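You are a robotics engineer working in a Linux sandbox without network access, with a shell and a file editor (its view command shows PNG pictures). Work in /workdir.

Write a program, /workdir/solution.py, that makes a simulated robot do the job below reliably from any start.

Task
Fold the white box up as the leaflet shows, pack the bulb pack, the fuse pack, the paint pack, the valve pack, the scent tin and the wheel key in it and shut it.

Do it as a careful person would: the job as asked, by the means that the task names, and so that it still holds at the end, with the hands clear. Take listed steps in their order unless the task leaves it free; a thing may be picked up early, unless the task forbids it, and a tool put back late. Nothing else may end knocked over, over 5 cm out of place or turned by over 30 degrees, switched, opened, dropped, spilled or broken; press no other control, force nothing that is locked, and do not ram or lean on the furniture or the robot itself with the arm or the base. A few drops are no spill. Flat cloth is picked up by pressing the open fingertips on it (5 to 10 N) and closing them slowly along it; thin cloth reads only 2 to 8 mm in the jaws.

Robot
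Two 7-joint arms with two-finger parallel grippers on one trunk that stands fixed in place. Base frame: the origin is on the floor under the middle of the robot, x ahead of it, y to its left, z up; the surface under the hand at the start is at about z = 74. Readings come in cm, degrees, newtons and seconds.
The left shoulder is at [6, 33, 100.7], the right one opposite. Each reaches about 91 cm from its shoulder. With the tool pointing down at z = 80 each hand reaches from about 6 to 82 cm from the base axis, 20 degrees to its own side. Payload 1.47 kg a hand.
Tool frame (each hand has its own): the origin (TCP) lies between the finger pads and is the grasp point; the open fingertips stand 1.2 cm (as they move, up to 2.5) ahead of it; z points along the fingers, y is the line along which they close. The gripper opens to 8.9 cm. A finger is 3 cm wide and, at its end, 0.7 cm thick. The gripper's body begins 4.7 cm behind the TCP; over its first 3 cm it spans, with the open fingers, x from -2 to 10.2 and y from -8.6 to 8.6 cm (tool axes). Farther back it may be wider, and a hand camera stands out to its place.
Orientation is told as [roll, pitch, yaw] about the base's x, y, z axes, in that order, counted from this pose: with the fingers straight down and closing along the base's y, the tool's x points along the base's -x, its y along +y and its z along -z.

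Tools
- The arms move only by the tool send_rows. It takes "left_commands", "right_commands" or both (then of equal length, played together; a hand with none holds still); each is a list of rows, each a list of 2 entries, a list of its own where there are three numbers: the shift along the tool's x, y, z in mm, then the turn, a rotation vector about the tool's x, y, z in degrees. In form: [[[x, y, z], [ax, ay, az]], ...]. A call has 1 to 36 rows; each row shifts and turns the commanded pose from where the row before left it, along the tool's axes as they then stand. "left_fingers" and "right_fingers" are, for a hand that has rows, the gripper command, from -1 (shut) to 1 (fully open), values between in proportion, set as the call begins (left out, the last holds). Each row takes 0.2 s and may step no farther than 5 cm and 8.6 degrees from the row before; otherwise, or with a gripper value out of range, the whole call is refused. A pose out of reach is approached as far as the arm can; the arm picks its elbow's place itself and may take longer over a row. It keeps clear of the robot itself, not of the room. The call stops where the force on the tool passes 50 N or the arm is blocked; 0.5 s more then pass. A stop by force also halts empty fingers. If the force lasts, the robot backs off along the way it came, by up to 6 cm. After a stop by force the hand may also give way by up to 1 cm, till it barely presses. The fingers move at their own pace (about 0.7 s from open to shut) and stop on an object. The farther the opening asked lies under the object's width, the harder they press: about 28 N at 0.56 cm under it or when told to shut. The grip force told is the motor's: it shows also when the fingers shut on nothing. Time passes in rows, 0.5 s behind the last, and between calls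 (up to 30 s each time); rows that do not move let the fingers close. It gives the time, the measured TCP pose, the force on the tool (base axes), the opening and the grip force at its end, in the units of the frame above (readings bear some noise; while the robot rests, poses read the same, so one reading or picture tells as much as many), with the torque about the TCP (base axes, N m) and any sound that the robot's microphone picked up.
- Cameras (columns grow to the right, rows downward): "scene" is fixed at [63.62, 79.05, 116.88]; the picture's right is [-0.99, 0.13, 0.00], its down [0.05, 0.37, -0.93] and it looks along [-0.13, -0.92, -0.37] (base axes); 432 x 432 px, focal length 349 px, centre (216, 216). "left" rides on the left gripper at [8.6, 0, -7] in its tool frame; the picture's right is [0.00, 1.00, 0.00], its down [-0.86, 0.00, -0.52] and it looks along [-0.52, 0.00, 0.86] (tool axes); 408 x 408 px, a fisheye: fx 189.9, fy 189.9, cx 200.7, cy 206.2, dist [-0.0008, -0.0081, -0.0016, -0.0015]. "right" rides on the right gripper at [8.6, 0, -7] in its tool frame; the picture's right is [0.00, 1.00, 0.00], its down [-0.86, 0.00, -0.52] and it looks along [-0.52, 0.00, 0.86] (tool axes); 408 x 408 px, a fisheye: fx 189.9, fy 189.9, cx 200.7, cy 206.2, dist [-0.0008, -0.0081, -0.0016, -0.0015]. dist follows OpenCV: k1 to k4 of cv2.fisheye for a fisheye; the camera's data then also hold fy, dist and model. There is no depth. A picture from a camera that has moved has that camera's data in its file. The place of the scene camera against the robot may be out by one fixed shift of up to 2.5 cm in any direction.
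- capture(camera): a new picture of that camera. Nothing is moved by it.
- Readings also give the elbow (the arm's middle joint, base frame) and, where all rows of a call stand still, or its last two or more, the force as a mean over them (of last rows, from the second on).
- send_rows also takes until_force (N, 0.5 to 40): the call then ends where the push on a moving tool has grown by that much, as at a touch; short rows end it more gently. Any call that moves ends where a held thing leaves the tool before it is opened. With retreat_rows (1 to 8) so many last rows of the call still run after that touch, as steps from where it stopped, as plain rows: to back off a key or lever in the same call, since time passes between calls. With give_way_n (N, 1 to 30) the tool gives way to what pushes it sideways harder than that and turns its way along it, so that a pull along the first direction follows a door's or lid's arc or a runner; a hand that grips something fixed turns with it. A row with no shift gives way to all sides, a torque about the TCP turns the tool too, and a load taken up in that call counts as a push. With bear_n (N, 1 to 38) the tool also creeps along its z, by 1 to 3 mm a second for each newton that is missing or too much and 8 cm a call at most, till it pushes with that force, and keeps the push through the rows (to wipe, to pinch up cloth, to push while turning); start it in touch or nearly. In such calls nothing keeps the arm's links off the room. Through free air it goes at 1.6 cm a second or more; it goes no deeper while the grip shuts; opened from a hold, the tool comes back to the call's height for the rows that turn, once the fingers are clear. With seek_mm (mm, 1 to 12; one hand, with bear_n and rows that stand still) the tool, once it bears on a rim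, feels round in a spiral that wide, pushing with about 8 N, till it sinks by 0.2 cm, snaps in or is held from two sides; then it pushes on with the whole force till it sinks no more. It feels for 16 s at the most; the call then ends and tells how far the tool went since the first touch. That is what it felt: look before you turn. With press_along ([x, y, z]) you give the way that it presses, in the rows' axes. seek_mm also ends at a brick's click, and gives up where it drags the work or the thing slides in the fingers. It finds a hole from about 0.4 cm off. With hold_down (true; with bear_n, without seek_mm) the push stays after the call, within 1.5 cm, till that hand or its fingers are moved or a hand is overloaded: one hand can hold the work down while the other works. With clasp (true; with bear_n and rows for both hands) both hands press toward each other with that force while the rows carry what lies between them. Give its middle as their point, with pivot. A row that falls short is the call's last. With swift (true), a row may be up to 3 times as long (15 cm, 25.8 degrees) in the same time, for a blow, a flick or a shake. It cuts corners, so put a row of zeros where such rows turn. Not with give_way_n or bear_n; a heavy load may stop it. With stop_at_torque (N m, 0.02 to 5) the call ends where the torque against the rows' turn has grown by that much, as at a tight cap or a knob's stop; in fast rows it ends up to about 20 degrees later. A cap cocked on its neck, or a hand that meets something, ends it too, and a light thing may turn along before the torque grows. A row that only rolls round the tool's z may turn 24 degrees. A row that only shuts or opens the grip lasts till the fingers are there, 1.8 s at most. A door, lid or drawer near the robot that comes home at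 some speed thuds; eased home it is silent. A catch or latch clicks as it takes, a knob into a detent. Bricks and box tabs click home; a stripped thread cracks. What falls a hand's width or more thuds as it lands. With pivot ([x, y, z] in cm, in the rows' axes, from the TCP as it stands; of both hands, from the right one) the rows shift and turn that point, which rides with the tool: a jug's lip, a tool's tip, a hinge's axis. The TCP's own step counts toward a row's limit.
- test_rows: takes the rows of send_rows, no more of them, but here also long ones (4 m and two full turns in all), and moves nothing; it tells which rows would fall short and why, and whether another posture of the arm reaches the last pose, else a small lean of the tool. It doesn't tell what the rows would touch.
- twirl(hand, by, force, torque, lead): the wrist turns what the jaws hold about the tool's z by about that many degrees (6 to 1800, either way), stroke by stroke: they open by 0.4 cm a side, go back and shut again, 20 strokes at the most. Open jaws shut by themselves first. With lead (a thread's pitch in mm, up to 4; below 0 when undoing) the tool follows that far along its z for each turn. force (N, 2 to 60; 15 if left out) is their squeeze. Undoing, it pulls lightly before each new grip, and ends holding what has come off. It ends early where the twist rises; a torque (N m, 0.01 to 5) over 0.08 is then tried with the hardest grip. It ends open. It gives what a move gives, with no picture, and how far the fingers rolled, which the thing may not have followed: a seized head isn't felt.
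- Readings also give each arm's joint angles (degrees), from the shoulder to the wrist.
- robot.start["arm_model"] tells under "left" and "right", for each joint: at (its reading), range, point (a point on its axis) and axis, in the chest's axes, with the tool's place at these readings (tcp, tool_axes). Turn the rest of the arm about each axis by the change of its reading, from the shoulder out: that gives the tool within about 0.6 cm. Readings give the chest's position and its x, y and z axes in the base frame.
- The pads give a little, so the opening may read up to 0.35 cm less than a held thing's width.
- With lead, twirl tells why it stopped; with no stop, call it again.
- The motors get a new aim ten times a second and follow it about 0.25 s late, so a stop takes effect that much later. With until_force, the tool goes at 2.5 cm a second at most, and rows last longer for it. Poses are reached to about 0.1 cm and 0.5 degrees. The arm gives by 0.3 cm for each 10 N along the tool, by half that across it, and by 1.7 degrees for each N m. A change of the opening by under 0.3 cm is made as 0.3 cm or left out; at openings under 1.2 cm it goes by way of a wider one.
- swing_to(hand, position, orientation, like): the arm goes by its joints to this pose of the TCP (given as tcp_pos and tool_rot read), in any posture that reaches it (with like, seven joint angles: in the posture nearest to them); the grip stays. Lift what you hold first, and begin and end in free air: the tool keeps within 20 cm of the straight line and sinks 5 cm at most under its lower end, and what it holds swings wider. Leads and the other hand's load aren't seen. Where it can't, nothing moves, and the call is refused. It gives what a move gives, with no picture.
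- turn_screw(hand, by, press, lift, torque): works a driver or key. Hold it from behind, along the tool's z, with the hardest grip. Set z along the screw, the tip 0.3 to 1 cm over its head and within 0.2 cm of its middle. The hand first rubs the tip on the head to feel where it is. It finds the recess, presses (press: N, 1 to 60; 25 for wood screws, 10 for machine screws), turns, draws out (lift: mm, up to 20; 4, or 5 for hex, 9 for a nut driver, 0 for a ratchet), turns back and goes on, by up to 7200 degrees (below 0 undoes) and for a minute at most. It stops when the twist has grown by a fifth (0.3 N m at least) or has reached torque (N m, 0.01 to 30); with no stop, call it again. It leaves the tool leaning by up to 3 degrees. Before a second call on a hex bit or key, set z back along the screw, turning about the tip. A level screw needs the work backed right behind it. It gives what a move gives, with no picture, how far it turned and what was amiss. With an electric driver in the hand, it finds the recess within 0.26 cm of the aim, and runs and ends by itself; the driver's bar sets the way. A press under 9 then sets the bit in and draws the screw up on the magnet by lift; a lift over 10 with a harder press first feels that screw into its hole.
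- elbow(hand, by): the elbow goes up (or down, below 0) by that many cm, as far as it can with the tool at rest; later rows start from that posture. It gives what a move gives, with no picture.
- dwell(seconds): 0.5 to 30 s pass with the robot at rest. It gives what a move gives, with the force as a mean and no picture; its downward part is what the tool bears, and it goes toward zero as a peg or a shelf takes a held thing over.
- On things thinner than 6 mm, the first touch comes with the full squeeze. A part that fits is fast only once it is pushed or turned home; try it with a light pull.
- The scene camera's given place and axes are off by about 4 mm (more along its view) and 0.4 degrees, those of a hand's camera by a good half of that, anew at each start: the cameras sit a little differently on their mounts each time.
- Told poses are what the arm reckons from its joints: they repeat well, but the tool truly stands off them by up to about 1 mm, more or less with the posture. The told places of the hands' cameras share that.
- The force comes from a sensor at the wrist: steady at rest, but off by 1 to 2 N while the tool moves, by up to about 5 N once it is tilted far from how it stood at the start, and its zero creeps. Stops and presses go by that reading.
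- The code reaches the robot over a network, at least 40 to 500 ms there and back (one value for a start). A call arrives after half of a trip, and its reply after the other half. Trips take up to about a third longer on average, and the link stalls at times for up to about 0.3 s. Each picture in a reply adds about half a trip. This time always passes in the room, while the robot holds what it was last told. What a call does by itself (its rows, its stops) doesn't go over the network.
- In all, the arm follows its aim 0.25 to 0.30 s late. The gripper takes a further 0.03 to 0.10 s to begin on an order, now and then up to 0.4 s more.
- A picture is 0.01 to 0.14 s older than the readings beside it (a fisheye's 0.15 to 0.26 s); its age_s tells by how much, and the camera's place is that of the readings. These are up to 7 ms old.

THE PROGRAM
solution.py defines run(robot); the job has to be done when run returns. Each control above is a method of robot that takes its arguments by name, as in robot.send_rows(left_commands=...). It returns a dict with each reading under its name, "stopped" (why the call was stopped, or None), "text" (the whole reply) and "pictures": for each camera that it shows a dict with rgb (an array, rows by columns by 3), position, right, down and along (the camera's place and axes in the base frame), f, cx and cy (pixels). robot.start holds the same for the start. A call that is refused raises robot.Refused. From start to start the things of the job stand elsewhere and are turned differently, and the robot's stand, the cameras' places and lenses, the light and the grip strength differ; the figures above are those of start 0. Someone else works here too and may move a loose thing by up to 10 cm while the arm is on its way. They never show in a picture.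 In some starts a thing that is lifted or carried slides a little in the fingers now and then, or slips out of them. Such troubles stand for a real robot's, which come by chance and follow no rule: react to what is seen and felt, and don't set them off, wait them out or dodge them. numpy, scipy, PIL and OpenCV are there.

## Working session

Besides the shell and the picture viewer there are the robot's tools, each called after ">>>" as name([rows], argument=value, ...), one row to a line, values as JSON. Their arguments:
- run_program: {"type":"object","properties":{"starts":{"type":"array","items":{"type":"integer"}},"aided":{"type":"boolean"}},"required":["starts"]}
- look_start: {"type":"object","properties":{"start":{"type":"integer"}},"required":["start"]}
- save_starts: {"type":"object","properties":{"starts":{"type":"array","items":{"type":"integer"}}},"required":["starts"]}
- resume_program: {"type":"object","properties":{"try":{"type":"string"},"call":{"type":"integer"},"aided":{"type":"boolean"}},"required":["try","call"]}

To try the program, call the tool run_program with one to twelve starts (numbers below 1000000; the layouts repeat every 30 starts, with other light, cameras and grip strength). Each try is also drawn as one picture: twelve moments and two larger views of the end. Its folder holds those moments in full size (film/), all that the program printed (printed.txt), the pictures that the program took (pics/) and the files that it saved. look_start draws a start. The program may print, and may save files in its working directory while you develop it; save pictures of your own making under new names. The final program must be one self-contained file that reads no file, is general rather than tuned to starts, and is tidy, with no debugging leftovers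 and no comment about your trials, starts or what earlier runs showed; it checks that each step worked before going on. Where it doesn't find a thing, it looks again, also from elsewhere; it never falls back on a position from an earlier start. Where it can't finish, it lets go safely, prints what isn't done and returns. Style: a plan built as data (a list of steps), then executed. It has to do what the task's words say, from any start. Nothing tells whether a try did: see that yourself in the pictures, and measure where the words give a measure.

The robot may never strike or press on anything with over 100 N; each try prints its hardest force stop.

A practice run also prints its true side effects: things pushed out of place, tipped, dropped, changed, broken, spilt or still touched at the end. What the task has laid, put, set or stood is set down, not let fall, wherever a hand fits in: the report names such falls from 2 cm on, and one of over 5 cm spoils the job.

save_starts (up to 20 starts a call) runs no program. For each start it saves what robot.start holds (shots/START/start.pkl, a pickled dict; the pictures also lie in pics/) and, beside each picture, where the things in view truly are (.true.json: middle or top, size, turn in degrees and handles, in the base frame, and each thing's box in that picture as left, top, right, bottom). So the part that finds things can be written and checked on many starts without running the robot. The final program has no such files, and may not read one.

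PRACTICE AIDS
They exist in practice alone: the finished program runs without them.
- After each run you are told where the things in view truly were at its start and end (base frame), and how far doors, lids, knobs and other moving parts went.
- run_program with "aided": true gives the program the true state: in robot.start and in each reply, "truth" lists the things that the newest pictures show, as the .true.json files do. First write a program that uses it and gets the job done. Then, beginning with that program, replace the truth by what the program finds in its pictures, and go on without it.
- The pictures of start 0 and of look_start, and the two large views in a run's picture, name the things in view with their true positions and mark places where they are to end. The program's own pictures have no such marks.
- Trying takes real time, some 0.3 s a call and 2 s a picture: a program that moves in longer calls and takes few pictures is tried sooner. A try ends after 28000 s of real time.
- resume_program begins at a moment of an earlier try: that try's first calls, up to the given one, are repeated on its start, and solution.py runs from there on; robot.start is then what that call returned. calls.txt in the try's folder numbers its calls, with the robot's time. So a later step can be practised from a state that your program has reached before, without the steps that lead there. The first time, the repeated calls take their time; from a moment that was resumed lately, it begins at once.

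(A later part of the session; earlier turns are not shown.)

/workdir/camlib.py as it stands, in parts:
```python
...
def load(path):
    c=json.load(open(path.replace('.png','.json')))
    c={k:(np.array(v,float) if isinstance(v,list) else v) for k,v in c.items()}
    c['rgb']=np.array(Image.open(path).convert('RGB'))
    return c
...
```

```bash
cd /workdir && cat lib.py
```

```text
import numpy as np, cv2, pickle
from scipy.spatial.transform import Rotation as Rot
np.set_printoptions(precision=2, suppress=True, linewidth=200)
X, Y, Z = np.eye(3)
DOWN = np.diag([-1.0, 1.0, -1.0])
SHOULDER = {'left': np.array([6.0, 33.0, 100.7]), 'right': np.array([6.0, -33.0, 100.7])}
SIGN = {'left': 1, 'right': -1}
def vec(*a): return np.array(a, float)
def unit(a): return np.asarray(a, float) / np.linalg.norm(a)
def rot(axis, deg): return Rot.from_rotvec(unit(axis) * np.radians(deg)).as_matrix()
def heading(deg): return vec(np.cos(np.radians(deg)), np.sin(np.radians(deg)), 0)
def bearing(v): return np.degrees(np.arctan2(v[1], v[0]))
def turn(Ra, Rb): return np.degrees(Rot.from_matrix(Ra.T @ Rb).as_rotvec())
def ahead(gap): return np.sqrt(30.25 - (gap / 2 - 0.895) ** 2) - 2.95
def tool(cam, toward=0, lean=0):
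    x = heading(cam)
    return rot(heading(toward + 90), lean) @ np.c_[x, np.cross(-Z, x), -Z]
def split(hand, p, R):
    up = -R[:, 2]; axis = np.cross(Z, up); n = np.linalg.norm(axis)
    swing = axis / n * np.arctan2(n, up[2]) if n > 1e-9 else np.zeros(3)
    cam = bearing(Rot.from_rotvec(-swing).apply(R[:, 0]))
    back = bearing(p - 20 * R[:, 2] - SHOULDER[hand]) + 180
    return swing, back + SIGN[hand] * ((SIGN[hand] * (cam - back)) % 360)
def between(hand, a, b, step, ang):
    (sa, ta), (sb, tb) = split(hand, *a), split(hand, *b)
    if np.linalg.norm(turn(a[1], b[1])) < 20: tb = ta + (tb - ta + 180) % 360 - 180
    n = max(np.linalg.norm(b[0] - a[0]) / step, (np.degrees(np.linalg.norm(sb - sa)) + abs(tb - ta)) / ang)
    return n, lambda t: (a[0] + (b[0] - a[0]) * t, Rot.from_rotvec(sa + (sb - sa) * t).as_matrix() @ tool(ta + (tb - ta) * t))
def tail(r):
    L = r['text'].split('\n'); i = [k for k, l in enumerate(L) if l.startswith('chest axes')]
    return ' / '.join(L[i[0] + 1:]) if i else ''
class Rig:
    def __init__(s, robot):
        s.r = robot; s.last = robot.start; s.log = []; s.n = 0
        s.aim = {h: s.pose(h) for h in SIGN}; s.gap = {h: None for h in SIGN}; s.T = {}
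        s.T.update(truth(robot.start))
    def pose(s, h):
        return vec(*s.last[h + '_tcp_pos']), Rot.from_euler('xyz', s.last[h + '_tool_rot'], degrees=True).as_matrix() @ DOWN
    def force(s, h): return vec(*s.last[h + '_contact_force'])
    def move(s, ways, gap=None, step=4.0, ang=8.0, still=0, **kw):
        cur = {h: s.aim[h] for h in ways}; seq = {h: [] for h in ways}
        for i in range(max(len(w) for w in ways.values())):
            legs = {h: between(h, cur[h], w[min(i, len(w) - 1)] if w else cur[h], step, ang) for h, w in ways.items()}
            k = max(1, int(np.ceil(max(n for n, _ in legs.values()) - 1e-6)))
            for h, (_, f) in legs.items():
                seq[h] += [f(j / k) for j in range(1, k + 1)]; cur[h] = seq[h][-1]
        for h in ways: seq[h] = (seq[h] or [cur[h]]) + [cur[h]] * still
        N = len(next(iter(seq.values())))
        for a in range(0, N, 36):
            args = dict(kw)
            for h in ways:
                p, R = s.aim[h]; rows = []
                for q, Q in seq[h][a:a + 36]:
                    rows.append([(R.T @ (q - p) * 10).tolist(), turn(R, Q).tolist()]); p, R = q, Q
                args[h + '_commands'] = rows
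                if gap is not None: args[h + '_fingers'] = float(np.clip(gap / 4.44 - 1, -1, 1))
                s.aim[h] = (p, R)
            s.last = s.r.send_rows(**args); s.n += 1
            msg = ' / '.join(l for l in s.last['text'].split('\n') if not l.startswith(('t:', 'left_', 'right_', 'chest', 'stops so far', 'left joints allow', 'right joints allow')))
            s.log.append(({h: s.aim[h] for h in SIGN}, {k: v for k, v in s.last.items() if k not in ('pictures', 'text', 'truth')}, kw, msg))
            if msg and 'left the tool' not in msg and not ('until_force' in kw and 'as much as was asked' in msg and '/' not in msg): print('   !!', s.n, msg[:300])
            if 'out of reach' in msg or (s.last['stopped'] and 'until_force' not in kw and 'left the tool' not in msg):
                s.show('fail', *ways); raise RuntimeError('short')
            if s.last['stopped'] or any(k in kw for k in ('bear_n', 'give_way_n')):
                for h in ways: s.aim[h] = s.pose(h)
                if s.last['stopped']: break
        return s.last
    def go(s, h, *way, **kw): return s.move({h: list(way)}, **kw)
    def rise(s, h, dz, **kw): return s.go(h, (s.aim[h][0] + Z * dz, s.aim[h][1]), **kw)
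    def look(s, cam):
        r = s.r.capture(camera=cam); s.n += 1; s.capr = r; s.T.update(truth(r))
        return r['pictures'][cam]
    def show(s, tag, *hands):
        L = s.last
        print(f"[{s.n} {tag}] t={L['t']:.0f}", ' | '.join(f"{h[0]} p{L[h+'_tcp_pos']} F{L[h+'_contact_force']} g{L[h+'_finger_gap']}/{L[h+'_grip_force']}" for h in hands), 'STOP ' + str(L['stopped'])[:40] if L['stopped'] else '')
    def see(s, tag, cam='scene'):
        s.look(cam); print(f'[{s.n} {tag}]', angles(s.capr))
    def bear(s, h, N, rounds=3):
        for _ in range(rounds):
            e = s.force(h) - Z * N
            if np.linalg.norm(e) < 0.15 * N + 1: break
            p, R = s.aim[h]; r = unit((p - SHOULDER[h]) * vec(1, 1, 0))
            d = e * vec(0.035, 0.035, 0.05) + 0.02 * (r * e[2] + Z * (r @ e))
            s.go(h, (p + d, R), step=0.5)
    def dump(s): pickle.dump(s.log, open('log.pkl', 'wb'))
class Frame:
    """a: away from the robot, v: toward the lid"""
    def __init__(s, centre, lid):
        v = heading(lid); s.side = 1 if v[1] > 0 else -1
        s.c = vec(centre[0], centre[1], 74.0); s.B = np.c_[s.side * np.cross(v, Z), v, Z]
        s.L, s.F = ('left', 'right')[::s.side]
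    def at(s, p, R, off=(0, 0, 2.48)):
        return s.c + s.B @ (vec(*p) - R @ vec(*off)), s.B @ R @ np.diag([1.0, s.side, 1.0])
    def loc(s, pose, off=(0, 0, 2.48)):
        return s.B.T @ (pose[0] + pose[1] @ (vec(*off) * vec(1, s.side, 1)) - s.c)
SHORT={'inner wall':'IW','wall top':'WT','front wall':'FW','left front ear':'LFE','left back ear':'LBE','left lid wing':'LW','right front ear':'RFE','right back ear':'RBE','right lid wing':'RW','left side':'LS','right side':'RS','lid flap':'FL','lid':'LID','back wall':'BW'}
def truth(r): return {t['name']: t for t in r.get('truth', [])}
def angles(r):
    T = truth(r); b = T.get('white box')
    return (f"box{b['centre']} y{b['yaw']} t{b['tilt']} " if b else '') + ' '.join(f"{v}={T['white box '+k]['now']:.0f}" for k, v in SHORT.items() if 'white box ' + k in T)
def true_frame(g):
    b = g.T['white box']; return Frame(b['centre'], b['yaw'] + 90)
def lowest(R):
    return (1.48 * np.clip(-R[2, 0] * 20, -1, 1), 0.52 * np.clip(-R[2, 1] * 20, -1, 1), 2.48)
def press(g, b, h, a, v, R, N, z=0.3, above=7):
    off = lowest(R)
    g.go(h, b.at((a, v, z + above), R, off), b.at((a, v, z + 0.4), R, off), gap=0)
    g.go(h, b.at((a, v, z - 0.05), R, off), step=0.3)
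    g.bear(h, N, 4)
def release(g, h, dz=8):
    p, R = g.pose(h); g.go(h, (p + Z * 0.1, R), (p + Z * dz, R))
def park(g, b, h):
    g.go(h, (vec(45, 32 * SIGN[h], 98), tool(180)))
def drag(g, b, goal, N=10):
    spots = {b.F: (0, -6), b.L: (0, 21)}; R = tool(180)
    for h, (a, v) in spots.items(): g.go(h, b.at((a, v, 15), R), gap=0)
    for h, (a, v) in spots.items(): press(g, b, h, a, v, R, N)
    g.show('drag', b.F, b.L)
    pre = {h: g.aim[h][0] - g.pose(h)[0] for h in spots}
    g.move({h: [(goal.at((a, v, 0.3), R)[0] + pre[h], goal.at((a, v, 0.3), R)[1])] for h, (a, v) in spots.items()}, step=1.0, ang=2.5, still=2)
    g.show('dragged', b.F, b.L)
    g.move({h: [(g.pose(h)[0] + Z * 0.1, g.pose(h)[1]), (g.pose(h)[0] + Z * 10, g.pose(h)[1])] for h in spots})
def arc(H, o, w, L, s, par, t0, t1, by=6):
    e = lambda t: o * np.cos(np.radians(t)) + w * np.sin(np.radians(t))
    n = max(1, int(np.ceil(abs(t1 - t0) / by)))
    return [H + L * e(t) + 0.15 * e(t - 90) - s * e(max(t, par)) for t in np.linspace(t0, t1, n + 1)]
```

```bash
cd /workdir && cat steps.py
```

```text
FLAT = (-1.48, 0, 2.48); FORE = (1.48, 0, 2.48)
def align(g, edge, y):
    b = true_frame(g); goal = Frame((edge + 6.7, y), 90 * b.side)
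    for k in range(3):
        if np.linalg.norm(b.c - goal.c) < 0.5 and abs(turn(b.B, goal.B)[2]) < 1.5: break
        la, lb = bearing(b.B[:, 1]), bearing(goal.B[:, 1])
        drag(g, b, Frame(goal.c + 0.2 * (goal.c - b.c), lb + 0.3 * (lb - la))); g.see('dragged', b.F); b = true_frame(g)
    return b
def tip_up(g, b, clamp, lifter, hinge, width, v, vl, reach, top=47):
    g.go(lifter, b.at((-reach - 3, vl, 14), tool(0)))
    press(g, b, clamp, hinge + width - 1.7, v, tool(0), 18)
    R = tool(0, 180, 30); H = vec(hinge, vl, 0.15); L = hinge + reach
    P = lambda t: b.at(H + L * vec(-np.cos(np.radians(t)), 0, np.sin(np.radians(t))) - 2.5 * vec(-0.5, 0, 0.866), R, FORE)
    g.go(lifter, b.at((-reach - 2, vl, 3), R, FORE), b.at((-reach - 1, vl, -2.6), R, FORE), P(-1))
    g.go(lifter, *[P(t) for t in np.linspace(2, top, 12)], step=2.0, still=20); g.show('tipped', clamp, lifter)
    g.go(lifter, *[P(t) for t in np.linspace(top - 4, -1, 11)], b.at((-reach - 2, vl, -2.6), R, FORE), b.at((-reach - 3, vl, 10), R, FORE), step=3.0)
    p, Q = g.pose(clamp); g.go(clamp, (p + Z * 0.1, Q), (p + Z * 1.6, Q), step=0.3); g.rise(clamp, 8)
def crease(g, b, h, R, H, o, L, s, par, t0, top, limit, wait, squeeze=0.0):
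    F0 = g.force(h); FLAT = (-1.48 * o[0], 0, 2.48)
    way = []
    for t in np.arange(t0, 125.1, (125 - t0) / 20):
        way.append(arc(H, o, Z, L, s(t), par, t, t)[0] - o * squeeze * np.clip((70 - t) / 40, 0, 1))
    g.go(h, *[b.at(p, R, FLAT) for p in way])
    t = 125
    while True:
        d = b.loc(g.pose(h), FLAT) - H; got = np.degrees(np.arctan2(d[2], d @ o)) + 2.5; F = np.linalg.norm(g.force(h) - F0)
        if got >= top - 2 or F > limit or t > top + 15: break
        t += min(8, top - got + 1); g.go(h, b.at(arc(H, o, Z, L, s(t), par, t, t)[0], R, FLAT))
    print('   crease', g.n, 'aim %.0f got %.0f F %.1f' % (t, got, F))
    g.last = g.r.dwell(seconds=wait); g.n += 1
    g.go(h, *[b.at(p, R, FLAT) for p in arc(H, o, Z, L, s(90), par, t, 60, by=12)[1:]], b.at(H + o * 4 + Z * 11, R, FLAT))
def far_side(g, b):
    press(g, b, b.L, -1, 1, tool(60, 120, 20), 25)
    h = b.F; R = tool(0, -90, 10); H = vec(10.16, 0, 0.15)
    g.go(h, b.at((16, 0, 8), R, FLAT), b.at((16, 0, 0.4), R, FLAT), b.at((14.3, 0, 0.4), R, FLAT))
    crease(g, b, h, R, H, X, 4.8, lambda t: 1.3, 90, 19, 140, 10, 20, 0.45)
    g.see('far side', h); release(g, b.L, 12)
def near_side(g, b):
    h = b.L; R = tool(0, 180, 30); H = vec(-10.16, 2, 0.15)
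    g.go(h, b.at((-17, 2, 10), R, FORE))
    press(g, b, b.F, 2, -1, tool(0, -70, 20), 25)
    g.go(h, b.at((-17, 2, 4), R, FORE), b.at((-15, 2, -2.0), R, FORE))
    crease(g, b, h, R, H, -X, 4.8, lambda t: np.interp(t, (20, 50), (2.0, 1.3)), 60, -5, 140, 10, 20)
    g.see('near side', h)
def ear(g, b, h, sa, sv, top=145, wait=5):
    R = tool(0, 90 * sv, 12); H = vec(sa * 10.45, sv * 7.83, 2.0)
    def P(t, z=0):
        e = sv * Y * np.cos(np.radians(t)) - sa * X * np.sin(np.radians(t)); n = sa * X * np.cos(np.radians(t)) + sv * Y * np.sin(np.radians(t))
        c = H + Z * z + 3.6 * e + n * (0.15 + 1.48 * abs(n[0]) + 0.7 * abs(n[1]))
        c[0] -= sa * 0.6 * np.clip(t / 40, 0, 1) * np.clip((130 - t) / 40, 0, 1)
        return b.at(c, R)
    g.go(h, P(-40, 7), P(-40), gap=0)
    g.go(h, *[P(t) for t in np.linspace(-30, top, 18)], still=int(wait * 5)); 
    g.go(h, *[P(t) for t in np.linspace(top - 15, 0.4 * top, 6)], P(0.4 * top, 8)); g.see('ear free', h)
def run(robot):
    g = Rig(robot)
    try: main(g)
    except RuntimeError as e: print('ERR', e); g.see('err')
    finally: g.dump()

BACK = (0, -0.52, 2.48)
def corner_lift(g, b, v, L, top, a_end, wait, s=1.6):
    h = b.F; R = tool(0, -90, 35)
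    out = 5 * (v > -10)
    g.go(h, b.at((-9.4, v - L - 3 - out, 8), R, BACK), b.at((-9.4, v - L - 1.6 - out, -1.8), R, BACK), gap=0)
    P = lambda t: b.at(arc(vec(np.interp(t, (36, 75), (-9.4, a_end)), v, 0.15), -Y, Z, L, np.interp(t, (20, 55), (s, 1.2)), 55, t, t)[0], R, BACK)
    g.go(h, *[P(t) for t in np.linspace(-6, top, 24)], step=1.5, still=2); g.show('lifted', h, b.L); g.see('lifted', b.L)
    g.last = g.r.dwell(seconds=wait); g.n += 1
    back = b.at((a_end, v - L - 3, 8), R, BACK)
    g.go(h, *[b.at(p, R, BACK) for p in arc(vec(a_end, v, 0.15), -Y, Z, L, 1.2, 55, top, 0.4 * top, by=12)[1:]], back); g.see('free', b.L)
def precrease(g, b):
    R = tool(0, 90, 45)
    g.go(b.F, b.at((-9.4, -22, 12), tool(0, -90, 35)))
    press(g, b, b.L, 1.0, -10.3, R, 30); g.show('hold', b.L)
    corner_lift(g, b, -13.1, 5.05, 135, -6, 10)
    release(g, b.L, 10)
def raise_front(g, b):
    press(g, b, b.L, -1, 2, tool(-20, 90, 35), 30)
    corner_lift(g, b, -8.16, 4.95, 88, -1, 5)
def roll(g, b):
    h = b.F
    P = lambda v, z, lean, gap: b.at((0, v, z), tool(0, -90, lean), (0, gap / 2, ahead(gap)))
    g.go(h, P(-16, 3.7, 45, 3.7), gap=3.7)
    for v, z, lean, gap in ((-8.45, 3.7, 45, 3.7), (-8.45, 3.7, 30, 3.7), (-8.45, 3.7, 22, 3.7), (-8.45, 3.6, 14, 3.7), (-8.45, 3.3, 5, 3.7), (-8.45, 2.8, 0, 3.5), (-8.4, 2.2, 0, 2.9), (-8.35, 1.6, 0, 2.0)):
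        g.go(h, P(v, z, lean, gap), gap=gap, step=1.0, ang=4)
        g.show('roll', h); g.see('', b.L)
        if g.force(h)[2] > 22: raise RuntimeError('jam')
    g.go(h, g.pose(h), gap=0, still=6); g.show('squeeze', h); g.see('', b.L)
    g.go(h, g.aim[h], gap=3, still=3); g.rise(h, 8); g.see('open', b.L); g.see('open', b.F)
def sync(g):
    for h in SIGN:
        if g.force(h)[2] > 8: g.rise(h, 4, still=2); g.aim[h] = g.pose(h)
def precrease3(g, b):
    R = tool(0, 90, 45)
    g.go(b.F, b.at((-9.4, -22, 12), tool(0, -90, 35)))
    press(g, b, b.L, 1.0, -13.5, R, 28); g.show('hold', b.L)
    corner_lift(g, b, -13.62, 4.53, 58, -9.4, 0.5)
    release(g, b.L, 1.5)
    press(g, b, b.L, 1.0, -10.9, R, 28, above=1); g.show('hold', b.L)
    corner_lift(g, b, -13.62, 4.53, 140, -6, 10)
    release(g, b.L, 10)
def die(g, b, vi, zi, zo, vo=-8.45, a=0, **kw):
    gap = np.hypot(vi - vo, zi - zo); lean = np.degrees(np.arctan2(zi - zo, vi - vo))
    g.go(b.F, b.at((a, vo, zo), tool(0, -90, lean), (0, gap / 2, ahead(gap))), gap=gap, **kw)
def roll(g, b):
    h = b.F
    die(g, b, -12.6, 7.4, 3.8, -16)
    for vi, zi, zo in ((-4.9, 7.3, 3.8), (-4.5, 6.75, 3.8), (-4.45, 5.75, 3.8), (-4.64, 4.8, 3.7), (-5.05, 3.93, 3.5), (-5.4, 3.24, 3.24), (-5.7, 2.54, 2.54), (-6.0, 1.86, 1.86), (-6.5, 1.7, 1.7), (-7.0, 1.7, 1.7)):
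        die(g, b, vi, zi, zo, step=1.0, ang=4, still=1)
        g.show('roll', h); g.see('', b.L)
        if g.force(h)[2] > 22: raise RuntimeError('jam')
    g.go(h, b.at((0, -7.85, 1.6), tool(0)), gap=0, still=6); g.show('squeeze', h); g.see('', b.L)
def die(g, b, vi, zi, zo, vo=-8.45, a=0, **kw):
    gap = np.hypot(vi - vo, zi - zo); lean = np.degrees(np.arctan2(zi - zo, vi - vo))
    for k in range(3):
        g.go(b.F, b.at((a, vo, zo), tool(0, -90, lean), (0, gap / 2, ahead(gap))), gap=gap if k == 0 else None, **kw)
        if not g.last['stopped']: break
def precrease2(g, b, top=112, wait=8):
    R = tool(0, 90, 45)
    g.go(b.F, b.at((-9.4, -22, 12), tool(0, -90, 35)))
    press(g, b, b.L, 1.0, -10.8, R, 30); g.show('hold', b.L)
    corner_lift(g, b, -13.1, 5.05, top, -6, wait)
    release(g, b.L, 10)
def roll2(g, b, a=0):
    h = b.F
    die(g, b, -12.6, 7.4, 3.8, -16, a=a)
    for vi, zi, zo in ((-4.9, 7.4, 3.8), (-4.35, 6.15, 3.7), (-4.3, 5.1, 3.5), (-4.4, 4.15, 3.2), (-4.7, 3.35, 3.0), (-5.05, 2.5, 2.5), (-5.3, 1.55, 1.55), (-5.8, 1.1, 1.1)):
        die(g, b, vi, zi, zo, a=a, step=1.0, ang=4, still=1)
        g.show('roll', h); g.see('', b.L)
        if g.force(h)[2] > 22: raise RuntimeError('jam')
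def said(g): print('      ', [l for l in g.last['text'].split('\n') if not l.startswith(('t:', 'left_', 'right_', 'chest'))])

def far_wing(g, b):
    press(g, b, b.F, -1, 21, tool(-60, -120, 20), 28)
    h = b.L; R = tool(0, 90, 10); H = vec(9.7, 21.5, 0.15)
    g.go(h, b.at((15, 21.5, 8), R, FLAT), b.at((15, 21.5, 0.4), R, FLAT), b.at((13.0, 21.5, 0.4), R, FLAT))
    crease(g, b, h, R, H, X, 3.9, lambda t: 1.2, 90, 22, 153, 16, 12, 0.45)
    g.see('far wing', h); release(g, b.F, 3)
def near_wing(g, b):
    h = b.L; R = tool(0, 180, 30); H = vec(-9.7, 23, 0.15)
    press(g, b, b.F, 1, 21, tool(0, -80, 25), 28, above=2)
    g.go(h, b.at((5, 34, 14), tool(0, 90, 10)), b.at((-16, 30, 12), R, FORE), b.at((-16, 23, 4), R, FORE), b.at((-13.6, 23, -2.0), R, FORE))
    crease(g, b, h, R, H, -X, 3.9, lambda t: np.interp(t, (20, 50), (1.8, 1.2)), 60, -5, 153, 16, 12)
    g.see('near wing', h)
def flap(g, b, a0=-8.7):
    h = b.L; R = tool(0, 90, 35); off = (0, 0.52, 2.48); v = 28.27; L = 3.9
    g.go(h, b.at((a0, v + L + 3, 10), R, off), b.at((a0, v + L + 1.6, -1.8), R, off))
    P = lambda t: b.at(arc(vec(np.interp(t, (40, 80), (a0, 0)), v, 0.15), Y, Z, L, np.interp(t, (20, 55), (1.6, 1.1)), 55, t, t)[0], R, off)
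    g.go(h, *[P(t) for t in np.linspace(-6, 140, 28)], step=1.5); g.show('lifted', h, b.F)
    for t in range(148, 185, 8):
        g.go(h, P(t)); g.show('more', h)
        if np.linalg.norm(g.force(h)) > 13: break
    g.see('lifted', b.F)
    g.last = g.r.dwell(seconds=12); g.n += 1
    g.go(h, *[b.at(p, R, off) for p in arc(vec(0, v, 0.15), Y, Z, L, 1.1, 55, t, 60, by=12)[1:]], b.at((0, v + 7, 8), R, off)); g.see('free', b.F)
def flap(g, b, a0=-8.5):
    h = b.L; R = tool(0, 90, 35); off = (0, 0.52, 2.48); v = 28.27; L = 3.9
    g.go(h, b.at((a0, v + L + 3, 10), R, off), b.at((a0, v + L + 1.6, -1.8), R, off))
    P = lambda t, a: b.at(arc(vec(a, v, 0.15), Y, Z, L, np.interp(t, (20, 55), (1.6, 1.1)), 55, t, t)[0], R, off)
    g.go(h, *[P(t, a0) for t in np.linspace(-6, 66, 12)], step=1.5, still=8); g.show('lifted', h, b.F); g.see('lifted', b.F)
    g.go(h, P(45, a0), P(20, a0), b.at((a0, v + L + 1.5, 1.0), R, off), b.at((0.5, v + L + 1.5, 1.0), R, off), b.at((0.5, v + L + 1.0, 0.4), R, off)); g.see('round', b.F)
    g.go(h, *[P(t, 0.5) for t in np.linspace(24, 140, 22)], step=1.5); g.show('lifted', h, b.F)
    for t in range(148, 190, 8):
        g.go(h, P(t, 0.5)); g.show('more', h)
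        if np.linalg.norm(g.force(h)) > 11: break
    g.see('lifted', b.F)
    g.last = g.r.dwell(seconds=10); g.n += 1
    g.go(h, *[b.at(p, R, off) for p in arc(vec(0.5, v, 0.15), Y, Z, L, 1.1, 55, t, 70, by=12)[1:]], b.at((0, v + 6, 8), R, off)); g.see('free', b.F)
def back_wall(g, b, a0=-8.5):
    h = b.L; R = tool(0, 90, 35); off = (0, 0.52, 2.48); L = 20.1
    g.go(h, b.at((a0, 32, 8), R, off))
    g.go(b.F, b.at((-2, -3, 14), tool(0, -90, 28)))
    press(g, b, b.F, -3, -2, tool(0, -90, 28), 25)
    g.go(h, b.at((a0, 31, -1.8), R, off))
    P = lambda t: b.at(arc(vec(a0, 8.16, 0.15), Y, Z, L, np.interp(t, (0, 30), (1.8, 2.3)), 55, t, t)[0], R, off)
    g.go(h, *[P(t) for t in np.linspace(-1, 100, 24)], step=2.0, still=2); g.show('raised', h, b.F); g.see('raised', b.F)
    g.last = g.r.dwell(seconds=8); g.n += 1
    g.go(h, *[P(t) for t in np.linspace(95, 35, 8)], b.at((a0, 32, 14), R, off)); g.see('free', b.F)
    release(g, b.F, 10)
def shift(g, b, goal):
    h = b.F; R = tool(0)
    g.go(h, b.at((0, -7.83, 9), R), gap=4); g.go(h, b.at((0, -7.83, 2.2), R)); g.go(h, g.aim[h], gap=0.5, still=5); g.show('grip', h)
    g.go(h, goal.at((0, -7.83, 2.2), R), step=1.0, ang=3); g.show('moved', h)
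    g.go(h, g.aim[h], gap=4, still=3); g.rise(h, 8)
def shut(g, b):
    h = b.L; R = tool(0, 90, 35); off = (0, 0.52, 2.48)
    P = lambda t: b.at(arc(vec(0, 8.16, 0.15), Y, Z, 20.1, 2.3, 55, t, t)[0], R, off)
    Q = lambda t: b.at(arc(vec(0, 8.16, 4.96), Y, Z, 15.3, 2.4, 55, t, t)[0], R, off if t < 125 else lowest(R))
    g.go(h, b.at((0, 32, 14), R, off), P(35), gap=0)
    press(g, b, b.F, 0, -7.95, tool(0, -90, 40), 18, z=5.1, above=4); g.show('fence', b.F)
    g.go(h, *[P(t) for t in np.linspace(40, 90, 10)], step=2.0); g.show('up', h); g.see('up', b.F)
    t0 = 90
    for t in (115, 130, 145, 160, 167, 172):
        g.go(h, *[Q(u) for u in np.linspace(t0, t, 5)[1:]], step=1.2); t0 = t; g.show('shut %d' % t, h, b.F); g.see('', b.F)
        if np.linalg.norm(g.force(h)) > 15: raise RuntimeError('jam')
    p, Rf = g.pose(b.F); g.go(b.F, (p + Z * 0.1, Rf), (p + Z * 1.5 - b.B[:, 1] * 3, Rf), (p + Z * 5 - b.B[:, 1] * 8, Rf))
    for t in (176, 180, 182, 184):
        g.go(h, Q(t), step=0.5, still=1); g.show('shut %d' % t, h); g.see('', b.F)
        if g.force(h)[2] > 15: break
    release(g, h, 6); g.see('free', b.F); g.last = g.r.dwell(seconds=10); g.see('free', b.F)

def back_wall(g, b, r=7.0, top=60):
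    h = b.L; R = tool(0, 180, 38); up = -R[:, 2]
    g.go(h, b.at((0, 34, 14), tool(0, 90, 10)), b.at((-15, 22, 12), R, FORE))
    g.go(b.F, b.at((0, 0, 14), tool(0, -90, 25)))
    press(g, b, b.F, -1, 3, tool(0, -90, 25), 28)
    def P(t):
        e = vec(0, np.cos(np.radians(t)), np.sin(np.radians(t))); n = vec(0, e[2], -e[1])
        return b.at(vec(-9.85, 8.16, 0.15) + r * e + 0.15 * n + Y * 0.6 * e[2] - up * 2.2, R, FORE)
    g.go(h, b.at((-13, 8.16 + r, 4), R, FORE), b.at((-11.5, 8.16 + r, -2.4), R, FORE), P(-4))
    t0 = -4
    for t in (20, 40, top):
        g.go(h, *[P(u) for u in np.linspace(t0, t, 7)[1:]], step=1.0, still=2); t0 = t; g.show('raised', h, b.F); g.see('raised', b.F)
    g.last = g.r.dwell(seconds=4); g.n += 1
    g.go(h, *[P(u) for u in np.linspace(top - 8, 15, 5)], b.at((-14, 8.16 + r, 2), R, FORE), b.at((-17, 20, 18), R, FORE)); g.see('free', b.F)
def lid_up(g, b, t0=25, top=96, wait=10):
    h = b.L; R = tool(0, 90, 50); off = (0, 0.52, 2.48)
    P = lambda t: b.at(arc(vec(0, 8.16, 0.15), Y, Z, 20.1, np.interp(t, (25, 50), (2.5, 4.5)), 40, t, t)[0], R, off)
    g.go(h, b.at((-12, 34, 18), tool(0, 90, 20)), b.at((0, 33, 8), R, off), P(t0))
    for t in (50, 75, 90, top):
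        g.go(h, *[P(u) for u in np.linspace(t0, t, 5)[1:]], step=1.5, still=1); t0 = t; g.show('lid %d' % t, h, b.F); g.see('', b.F)
    g.last = g.r.dwell(seconds=wait); g.n += 1
    g.go(h, *[P(u) for u in np.linspace(top - 8, 40, 6)], b.at((0, 32, 16), R, off)); g.see('free', b.F)
    release(g, b.F, 10)
def shut(g, b):
    h = b.L; R = tool(0, 90, 35); off = (0, 0.52, 2.48)
    P = lambda t: b.at(arc(vec(0, 8.16, 0.15), Y, Z, 20.1, 4.0, 55, t, t)[0], R, off)
    Q = lambda t: b.at(arc(vec(0, 8.16, 4.96), Y, Z, 15.3, 4.0, 55, t, t)[0], R, off if t < 125 else lowest(R))
    g.go(h, b.at((0, 32, 14), R, off), gap=0)
    press(g, b, b.F, 0, -7.95, tool(0, -90, 40), 18, z=5.1, above=4); g.show('fence', b.F)
    g.go(h, *[P(t) for t in np.linspace(40, 90, 10)], step=2.0); g.show('up', h); g.see('up', b.F)
    t0 = 90
    for t in (115, 130, 145, 160, 167, 172):
        g.go(h, *[Q(u) for u in np.linspace(t0, t, 5)[1:]], step=1.2); t0 = t; g.show('shut %d' % t, h, b.F); g.see('', b.F)
        if np.linalg.norm(g.force(h)) > 15: raise RuntimeError('jam')
    p, Rf = g.pose(b.F); g.go(b.F, (p + Z * 0.1, Rf), (p + Z * 1.5 - b.B[:, 1] * 3, Rf), (p + Z * 5 - b.B[:, 1] * 8, Rf))
    for t in (176, 180, 182, 184):
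        g.go(h, Q(t), step=0.5, still=1); g.show('shut %d' % t, h); g.see('', b.F)
        if g.force(h)[2] > 15: break
    release(g, h, 6); g.see('free', b.F); g.last = g.r.dwell(seconds=10); g.see('free', b.F)

def lid_up(g, b, t0=12, top=96, wait=10):
    h = b.L; R = tool(0, 90, 58); off = (0, 0.52, 2.48)
    P = lambda t: b.at(arc(vec(0, 8.16, 0.15), Y, Z, 20.1, 2.5, 32, t, t)[0], R, off)
    g.go(h, b.at((-12, 34, 18), tool(0, 90, 20)), b.at((0, 33, 7), R, off), P(t0))
    for t in (50, 75, 90, top):
        g.go(h, *[P(u) for u in np.linspace(t0, t, 7)[1:]], step=1.5, still=1); t0 = t; g.show('lid %d' % t, h, b.F); g.see('', b.F)
    g.last = g.r.dwell(seconds=wait); g.n += 1
    g.go(h, *[P(u) for u in np.linspace(top - 8, 35, 6)], b.at((0, 32, 16), R, off)); g.see('free', b.F)
    release(g, b.F, 10)
def shut(g, b):
    h = b.L; off = (0, 0.52, 2.48); R = tool(0, 90, 50)
    P = lambda t: b.at(arc(vec(0, 8.16, 0.15), Y, Z, 20.1, np.interp(t, (60, 90), (2.5, 4)), 40, t, t)[0], R, off)
    def Q(t):
        R = tool(0, 90, np.interp(t, (90, 140), (50, 25)))
        return b.at(arc(vec(0, 8.16, 4.96), Y, Z, 15.3, 4.0, 55, t, t)[0], R, off if t < 125 else lowest(R))
    g.go(h, b.at((0, 32, 14), R, off), P(35), gap=0)
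    press(g, b, b.F, 0, -7.95, tool(0, -90, 40), 18, z=5.1, above=4); g.show('fence', b.F)
    g.go(h, *[P(t) for t in np.linspace(40, 90, 10)], step=2.0); g.show('up', h); g.see('up', b.F)
    t0 = 90
    for t in (115, 130, 145, 160, 167, 172):
        g.go(h, *[Q(u) for u in np.linspace(t0, t, 5)[1:]], step=1.2); t0 = t; g.show('shut %d' % t, h, b.F); g.see('', b.F)
        if np.linalg.norm(g.force(h)) > 15: raise RuntimeError('jam')
    p, Rf = g.pose(b.F); g.go(b.F, (p + Z * 0.1, Rf), (p + Z * 1.5 - b.B[:, 1] * 3, Rf), (p + Z * 5 - b.B[:, 1] * 8, Rf))
    for t in (176, 180, 182, 184):
        g.go(h, Q(t), step=0.5, still=1); g.show('shut %d' % t, h); g.see('', b.F)
        if g.force(h)[2] > 15: break
    release(g, h, 6); g.see('free', b.F); g.last = g.r.dwell(seconds=10); g.see('free', b.F)

def flap(g, b, a0=-8.5, top=112, wait=2):
    h = b.L; R = tool(0, 90, 35); off = (0, 0.52, 2.48); v = 28.27; L = 3.9
    g.go(h, b.at((a0, v + L + 3, 10), R, off), b.at((a0, v + L + 1.6, -1.8), R, off))
    P = lambda t, a: b.at(arc(vec(a, v, 0.15), Y, Z, L, np.interp(t, (20, 55), (1.6, 1.1)), 55, t, t)[0], R, off)
    g.go(h, *[P(t, a0) for t in np.linspace(-6, 66, 12)], step=1.5, still=8)
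    g.go(h, P(45, a0), P(20, a0), b.at((a0, v + L + 1.5, 1.0), R, off), b.at((0.5, v + L + 1.5, 1.0), R, off), b.at((0.5, v + L + 1.0, 0.4), R, off))
    g.go(h, *[P(t, 0.5) for t in np.linspace(24, top, 20)], step=1.5); g.show('lifted', h, b.F); g.see('lifted', b.F)
    g.last = g.r.dwell(seconds=wait); g.n += 1
    g.go(h, *[b.at(p, R, off) for p in arc(vec(0.5, v, 0.15), Y, Z, L, 1.1, 55, top, 45, by=12)[1:]], b.at((0, v + 6, 8), R, off)); g.see('free', b.F)
def lidpt(phi, r, up=0.15):
    c, s = np.cos(np.radians(phi)), np.sin(np.radians(phi))
    return vec(0, 8.16 - r * c + up * s, 4.96 + r * s + up * c)
def shut2(g, b, rest=57):
    h = b.L; G = 6.8; tip = (0, G / 2, ahead(G)); otip = (0, G / 2 + 0.52, ahead(G)); R = tool(0, 90, 50)
    P = lambda t: b.at(arc(vec(0, 8.16, 0.15), Y, Z, 20.1, np.interp(t, (60, 90), (2.5, 5)), 40, t, t)[0], R, otip)
    g.go(h, b.at((0, 32, 16), R, otip), P(33), gap=G)
    press(g, b, b.F, 0, -7.85, tool(0, -90, 48), 15, z=5.1, above=4); g.show('fence', b.F)
    g.go(h, *[P(t) for t in np.linspace(40, 90, 10)], step=2.0); g.see('up', b.F)
    def Q(phi, r, lean): return b.at(lidpt(phi, r), tool(0, 90, lean), otip if phi + lean > 90 + 0 and False else (otip if phi > lean else tip))
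    g.go(h, *[Q(p, np.interp(p, (45, 90), (7.5, 10.3)), np.interp(p, (45, 90), (40, 50))) for p in np.linspace(85, 40, 12)], step=1.2); g.show('40', h, b.F); g.see('', b.F)
    def V(phi, back=8.36):
        r = 6.0
        for _ in range(1):
            f = lidpt(phi, r); dv = back - f[1]; lean = np.degrees(np.arccos(min(1, dv / G)))
        return b.at(f, tool(0, 90, lean), tip)
    g.go(h, *[V(p) for p in np.linspace(35, 20, 5)], step=1.0, ang=4, still=2); g.show('20', h); g.see('', b.F)
    p, Rf = g.pose(b.F); g.go(b.F, (p + Z * 0.1, Rf), (p + Z * 0.5, Rf), step=0.2); g.go(b.F, (p + Z * 0.8 - b.B[:, 1] * 3, Rf), (p + Z * 3 - b.B[:, 1] * 8, Rf)); g.see('', b.F)
    Rp = tool(-90); off = (-1.48, 0, 2.48); Hf = lidpt(20, 15.3, 0)
    def T(fl):
        d = np.radians(fl - 20); return b.at(Hf + 3.9 * vec(0, -np.cos(d), -np.sin(d)) + vec(0, -0.15, -1.0), Rp, off)
    g.go(b.F, b.at((0, -14, 9), Rp, off), T(rest - 12))
    for fl in (70, 85, 102):
        g.go(b.F, T(fl - 8), T(fl), step=0.4, still=1); g.show('flap %d' % fl, h, b.F); g.see('', b.L)
    for phi in (14, 9):
        g.go(h, V(phi + 3), V(phi), step=0.4, ang=2, still=1); g.show('phi %d' % phi, h, b.F); g.see('', b.L)
    p, Rf = g.pose(b.F); g.go(b.F, (p - b.B[:, 1] * 4, Rf), (p + Z * 6 - b.B[:, 1] * 8, Rf)); g.see('', b.F)
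    for phi in (4, 0, -3, -5, -7):
        g.go(h, V(phi, 8.5), step=0.4, ang=2, still=1); g.show('phi %d' % phi, h); g.see('', b.F)
        if g.force(h)[2] > 14: break
    g.last = g.r.dwell(seconds=5); g.n += 1
    release(g, h, 2); g.see('free', b.F); release(g, h, 12); g.see('free', b.F); g.last = g.r.dwell(seconds=20); g.see('free', b.F)
```

```bash
cd /workdir && cat f4.py f5.py f6.py f7.py; ls runs | tail -30; cat runs/044*/printed.txt | tail -60
```

```text
def main(g):
    b = true_frame(g)
    tip_up(g, b, b.F, b.L, 10.16, 4.8, -1, 3, 14.95); g.see('tip', b.F); b = true_frame(g)
    g.go(b.F, b.at((16,-8,12),tool(0)))
    far_side(g, b); b = true_frame(g)
    near_side(g, b)
    g.go(b.L, b.at((-12,14,14),tool(0,90,12)))
    ear(g,b,b.L,-1,1); ear(g,b,b.L,1,1)
    release(g,b.F,12); g.go(b.F, b.at((0,-14,14),tool(0)))
    press(g, b, b.L, 0, 2, tool(0, 90, 20), 25)
    ear(g,b,b.F,1,-1); ear(g,b,b.F,-1,-1)
    g.go(b.F, b.at((0,-18,14),tool(0)))
    release(g,b.L,12); g.see('end'); g.see('end',b.F)
def main(g):
    b = Frame((47.9,-8.9),91); lifter='left'
    R = tool(180, 180, 30); H = vec(10.16, 3, 0.15); L = 25.11; reach=14.95; vl=3
    P = lambda t: b.at(H + L * vec(-np.cos(np.radians(t)), 0, np.sin(np.radians(t))) - 2.5 * vec(-0.5, 0, 0.866), R, FLAT)
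    g.go(lifter, *[P(t) for t in np.linspace(43, -1, 11)], b.at((-reach - 2, vl, -2.6), R, FLAT), b.at((-reach - 3, vl, 10), R, FLAT), step=3.0)
    print(g.last['text']); g.look('scene')
    g.aim[lifter]=g.pose(lifter)
    r=g.r.test_rows(left_commands=[[(g.pose(lifter)[1].T@vec(-2,0,25)).tolist(),[0,0,0]]]*5); print({k:v for k,v in r.items() if k!='pictures'})
def main(g):
    b = true_frame(g)
    release(g,b.L,10)
    raise_front(g,b); roll(g,b); release(g,b.L); g.see('end')
def main(g):
    b = true_frame(g)
    shut2(g, b, 52); g.see('end')
015_start28
016_start28
017_start28
018_start28
019_start28
020_start28
021_start28
022_start28
023_start28
024_start28
025_start28
026_start28
027_start28
028_start28
029_start28
030_start28
031_start28
032_start28
033_start28
034_start28
035_start28
036_start28
037_start28
038_start28
039_start28
040_start28
041_start28
042_start28
043_start28
044_start28
[5 fence] t=577 r p[51.65, -18.39, 80.96] F[0.2, 0.3, 14.4] g0.0/15.9 
[7 up] box[51.6, -9.0, 74.2] y0.0 t0 WT=88 FW=89 LBE=89 LW=90 RBE=89 RW=94 RS=89 FL=52 LID=5 BW=86
[8 40] t=583 l p[51.57, -2.42, 83.21] F[-0.6, 1.8, 1.2] g6.8/0.3 | r p[51.65, -18.49, 80.96] F[-0.1, -0.9, 14.8] g0.0/15.9 
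[9 ] box[51.6, -9.1, 74.3] y0.0 t1 WT=88 FW=89 LBE=90 LW=90 RBE=90 RW=94 LS=89 FL=52 LID=48 BW=90
[10 20] t=585 l p[51.59, -2.32, 81.12] F[-0.4, 0.0, 2.4] g6.84/0.8 
[11 ] box[51.6, -9.0, 74.1] y0.0 t0 WT=88 FW=89 LW=90 RBE=90 RW=94 LS=89 RS=89 FL=52 LID=66 BW=90
[14 ] box[51.6, -9.1, 74.1] y0.0 t0 WT=88 FW=89 LBE=90 LW=90 RBE=90 RW=94 LS=89 RS=89 FL=51 LID=67 BW=90
[16 flap 70] t=596 l p[51.6, -2.29, 81.1] F[-0.1, 1.7, 2.2] g6.84/0.4 | r p[51.65, -19.37, 82.65] F[-0.1, -2.1, 0.0] g0.0/14.2 
[17 ] box[51.7, -9.1, 74.1] y0.0 t0 WT=88 FW=89 LBE=90 LW=90 RBE=90 RW=94 LS=89 FL=71 LID=67 BW=90
[18 flap 85] t=598 l p[51.6, -2.3, 81.12] F[-0.4, 1.9, 2.4] g6.84/0.5 | r p[51.67, -18.49, 82.11] F[-0.3, -3.0, 0.0] g0.0/14.2 
[19 ] box[51.7, -9.1, 74.1] y0.0 t0 WT=88 FW=89 LBE=90 LW=90 RBE=90 RW=94 LS=89 FL=85 LID=67 BW=90
[20 flap 102] t=600 l p[51.61, -2.37, 81.16] F[-0.6, 1.9, 3.2] g6.88/0.5 | r p[51.67, -17.41, 81.76] F[0.2, -3.2, 0.0] g0.0/13.5 
[21 ] box[51.7, -9.0, 74.1] y0.0 t0 WT=88 FW=89 LBE=89 LW=90 RBE=89 RW=94 FL=96 LID=71 BW=86
[22 phi 14] t=601 l p[51.62, -2.54, 80.99] F[-0.8, 2.7, 6.0] g6.99/2.7 | r p[51.63, -17.43, 81.71] F[0.0, -3.2, -0.1] g0.0/14.4 
[23 ] box[51.7, -9.0, 74.1] y0.0 t0 WT=88 FW=89 LBE=89 LW=90 RBE=89 RW=94 FL=96 LID=75 BW=85
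[24 phi 9] t=602 l p[51.63, -2.65, 80.64] F[-0.8, 1.8, 5.4] g6.95/2.3 | r p[51.64, -17.41, 81.71] F[0.0, -3.3, -0.1] g0.0/13.5 
[25 ] box[51.7, -9.0, 74.1] y0.0 t0 WT=88 FW=89 LBE=89 RBE=89 RW=94 FL=97 LID=79 BW=86
[27 ] WT=88 FW=89 LW=90 RBE=89 RW=94 LS=89 RS=89 FL=91 LID=80 BW=86
[28 phi 4] t=606 l p[51.62, -2.79, 80.5] F[-1.0, 1.3, 3.9] g6.88/1.5 
[29 ] WT=88 FW=89 LW=89 RBE=89 RW=94 LS=89 RS=89 FL=92 LID=83 BW=86
[30 phi 0] t=607 l p[51.62, -2.89, 80.19] F[-0.4, -0.3, 3.7] g6.88/1.6 
[31 ] WT=88 FW=89 LW=89 RBE=89 RW=93 LS=89 RS=89 FL=91 LID=86 BW=87
[32 phi -3] t=608 l p[51.61, -2.88, 79.86] F[0.1, -1.0, 4.0] g6.88/2.2 
[33 ] WT=88 FW=89 LW=89 RBE=89 RW=93 LS=89 RS=89 FL=90 LID=89 BW=87
[34 phi -5] t=610 l p[51.58, -2.83, 79.57] F[-0.1, -0.8, 2.9] g6.88/1.7 
[35 ] WT=88 FW=89 LW=89 RBE=89 RW=93 LS=89 RS=89 FL=88 LID=92 BW=87
[36 phi -7] t=611 l p[51.6, -2.83, 79.46] F[-1.3, 0.4, 4.1] g6.88/1.5 
[37 ] WT=88 FW=89 LW=89 RBE=89 RW=93 LS=89 RS=89 FL=87 LID=93 BW=87
[40 free] WT=88 FW=89 LW=89 RBE=89 RW=93 LS=89 RS=89 FL=87 LID=93 BW=87
[42 free] WT=88 FW=89 LW=89 RBE=89 RW=93 LS=89 RS=89 FL=87 LID=93 BW=87
[43 free] WT=88 FW=89 LW=89 RBE=89 RW=93 LS=89 RS=89 FL=87 LID=93 BW=87
[44 end] IW=91 WT=88 FW=89 LW=89 RW=93 LS=89 RS=89 FL=87 LID=93 BW=87
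```

View /workdir/start0/pics/000_scene.png

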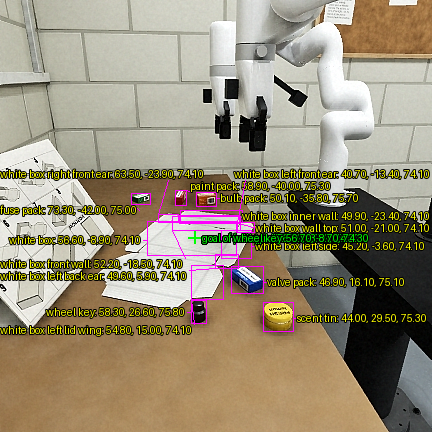

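```bash
cd /workdir && ls pics tmp | head -80; python -c "
import pickle,numpy as np
L=pickle.load(open('layouts.pkl','rb'))
for s,(e,T) in L.items():
    b=T['white box']
    print(s,'edge',e,'box',b['centre'][:2],b['yaw'],' '.join('%s(%.0f,%.0f)'%(n[:3],*T[n]['centre'][:2]) for n in ('bulb pack','fuse pack','paint pack','valve pack','scent tin','wheel key')))
print([k for k in L[0][1]])
"; cat layouts.py
```

```text
pics:

tmp:
a.png
all.txt
avg.py
b.png
b014.png
b016.png
b018.png
m.png
m0.png
m1.png
s0_left.png
s0_right.png
s0_scene.png
t1.py
t2.py
t3.py
0 edge 36.0 box [56.6, -8.9] -25.0 bul(50,-36) fus(73,-42) pai(59,-40) val(47,16) sce(44,30) whe(58,27)
1 edge 46.25 box [62.6, -14.9] -6.0 bul(81,-36) fus(68,-47) pai(52,-49) val(57,39) sce(82,18) whe(48,6)
2 edge 41.0 box [60.8, 14.4] 160.0 bul(76,-25) fus(49,-29) pai(63,-39) val(80,36) sce(48,38) whe(51,46)
3 edge 44.75 box [64.6, -5.6] 15.0 bul(55,-38) fus(68,-34) pai(84,-22) val(73,37) sce(59,33) whe(51,44)
4 edge 36.25 box [55.6, -17.9] 2.0 bul(65,-46) fus(55,-50) pai(41,-52) val(74,22) sce(54,24) whe(70,36)
5 edge 36.5 box [54.5, -8.8] 37.0 bul(45,-30) fus(60,-42) pai(57,-55) val(66,24) sce(41,27) whe(52,26)
6 edge 41.0 box [61.3, 2.9] -23.0 bul(69,-33) fus(50,-24) pai(54,-40) val(65,52) sce(71,37) whe(48,44)
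7 edge 36.5 box [57.3, -21.2] 0.0 bul(42,-41) fus(71,-41) pai(81,-46) val(70,29) sce(52,23) whe(42,19)
8 edge 45.25 box [58.1, -1.5] 2.0 bul(65,-37) fus(80,-39) pai(75,-28) val(83,44) sce(60,41) whe(53,46)
9 edge 41.0 box [61.4, 8.6] -11.0 bul(63,-23) fus(51,-14) pai(51,-32) val(46,34) sce(69,53) whe(55,41)
10 edge 36.25 box [56.3, -14.6] -23.0 bul(70,-35) fus(52,-42) pai(70,-43) val(54,29) sce(62,37) whe(69,36)
11 edge 40.75 box [60.2, -0.9] 6.0 bul(51,-27) fus(63,-30) pai(60,-40) val(81,16) sce(56,44) whe(62,33)
12 edge 36.0 box [54.6, -20.2] -1.0 bul(69,-48) fus(40,-36) pai(50,-50) val(57,33) sce(48,26) whe(73,26)
13 edge 36.5 box [55.5, 11.2] 176.0 bul(71,-19) fus(84,-21) pai(48,-31) val(59,36) sce(72,50) whe(68,44)
14 edge 31.25 box [50.1, 5.3] 178.0 bul(66,-34) fus(52,-43) pai(41,-45) val(44,30) sce(57,46) whe(38,37)
15 edge 40.5 box [63.9, 3.3] 179.0 bul(83,-29) fus(51,-32) pai(60,-37) val(64,41) sce(72,28) whe(55,28)
16 edge 41.0 box [58.8, -12.9] 12.0 bul(63,-35) fus(74,-45) pai(56,-44) val(87,27) sce(49,30) whe(50,23)
17 edge 35.75 box [57.1, -9.1] 31.0 bul(54,-38) fus(45,-32) pai(69,-35) val(57,30) sce(41,30) whe(67,34)
18 edge 35.75 box [54.1, -3.3] 14.0 bul(75,-48) fus(67,-37) pai(55,-44) val(65,33) sce(47,43) whe(66,25)
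19 edge 31.25 box [46.3, 3.4] 25.0 bul(54,-31) fus(63,-30) pai(44,-29) val(77,49) sce(44,53) whe(43,40)
20 edge 34.75 box [55.2, 11.7] 166.0 bul(75,-26) fus(57,-32) pai(71,-14) val(54,46) sce(72,44) whe(69,34)
21 edge 40.25 box [58.2, 7.8] -177.0 bul(88,-30) fus(82,-39) pai(54,-40) val(58,40) sce(80,24) whe(48,31)
22 edge 40.75 box [61.4, -2.8] -5.0 bul(50,-36) fus(47,-24) pai(58,-27) val(84,47) sce(59,45) whe(46,29)
23 edge 41.25 box [63.5, -19.6] -2.0 bul(59,-59) fus(49,-43) pai(46,-32) val(53,27) sce(65,20) whe(72,25)
24 edge 41.25 box [57.5, -1.0] -5.0 bul(65,-37) fus(79,-32) pai(48,-33) val(50,40) sce(68,36) whe(73,53)
25 edge 31.0 box [47.1, -13.7] -12.0 bul(64,-32) fus(54,-50) pai(47,-41) val(51,29) sce(65,34) whe(39,29)
26 edge 40.25 box [60.1, -18.6] 25.0 bul(51,-60) fus(58,-52) pai(51,-43) val(75,12) sce(50,30) whe(47,21)
27 edge 40.25 box [62.8, -10.6] -6.0 bul(65,-43) fus(51,-34) pai(52,-44) val(56,38) sce(56,27) whe(47,20)
28 edge 40.75 box [57.4, -12.4] 5.0 bul(68,-48) fus(79,-27) pai(61,-44) val(67,36) sce(54,28) whe(69,26)
29 edge 35.25 box [55.7, -15.6] 24.0 bul(69,-38) fus(51,-40) pai(46,-49) val(62,20) sce(50,41) whe(44,25)
['white box', 'bulb pack', 'white box inside', 'fuse pack', 'paint pack', 'valve pack', 'scent tin', 'wheel key', 'white box inner wall', 'white box wall top', 'white box front wall', 'white box left front ear', 'white box left back ear', 'white box left lid wing', 'white box right front ear', 'white box left side']
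import json,glob,pickle,numpy as np
from camlib import *
L={}
for s in range(30):
    T={}
    for f in glob.glob(f'shots/{s}/pics/*.true.json'):
        for t in json.load(open(f))['things']: T[t['name']]=t
    c=load(f'shots/{s}/pics/000_left.png')
    im=warp(c,(15,-20,74),(1,0,0),(0,1,0),50,70,0.25).astype(float)
    ch=(im[...,0]-im[...,2])/(im[...,0]+im[...,2]+20)
    p=(ch>0.2).mean(0); e=15+0.25*np.argmax(p>0.15)
    L[s]=(e,T)
if __name__=='__main__':
  pickle.dump(L,open('layouts.pkl','wb'))
  for s,(e,T) in L.items():
    b=T['white box']; o=f"{s:2d} e{e:.1f} box{b['centre'][0]:.0f},{b['centre'][1]:.0f},{b['yaw']:.0f} "
    for n in ('bulb pack','fuse pack','paint pack','valve pack','scent tin','wheel key'):
        if n not in T: o+=' '+n[0]+':--'; continue
        x,y,_=T[n]['centre']; d=np.hypot(x-6,abs(y)-33)
        o+=f" {n[0]}:{x-e:.0f},{y:.0f}"+(f"(R{d:.0f})" if d>68 else '')
    print(o)
```

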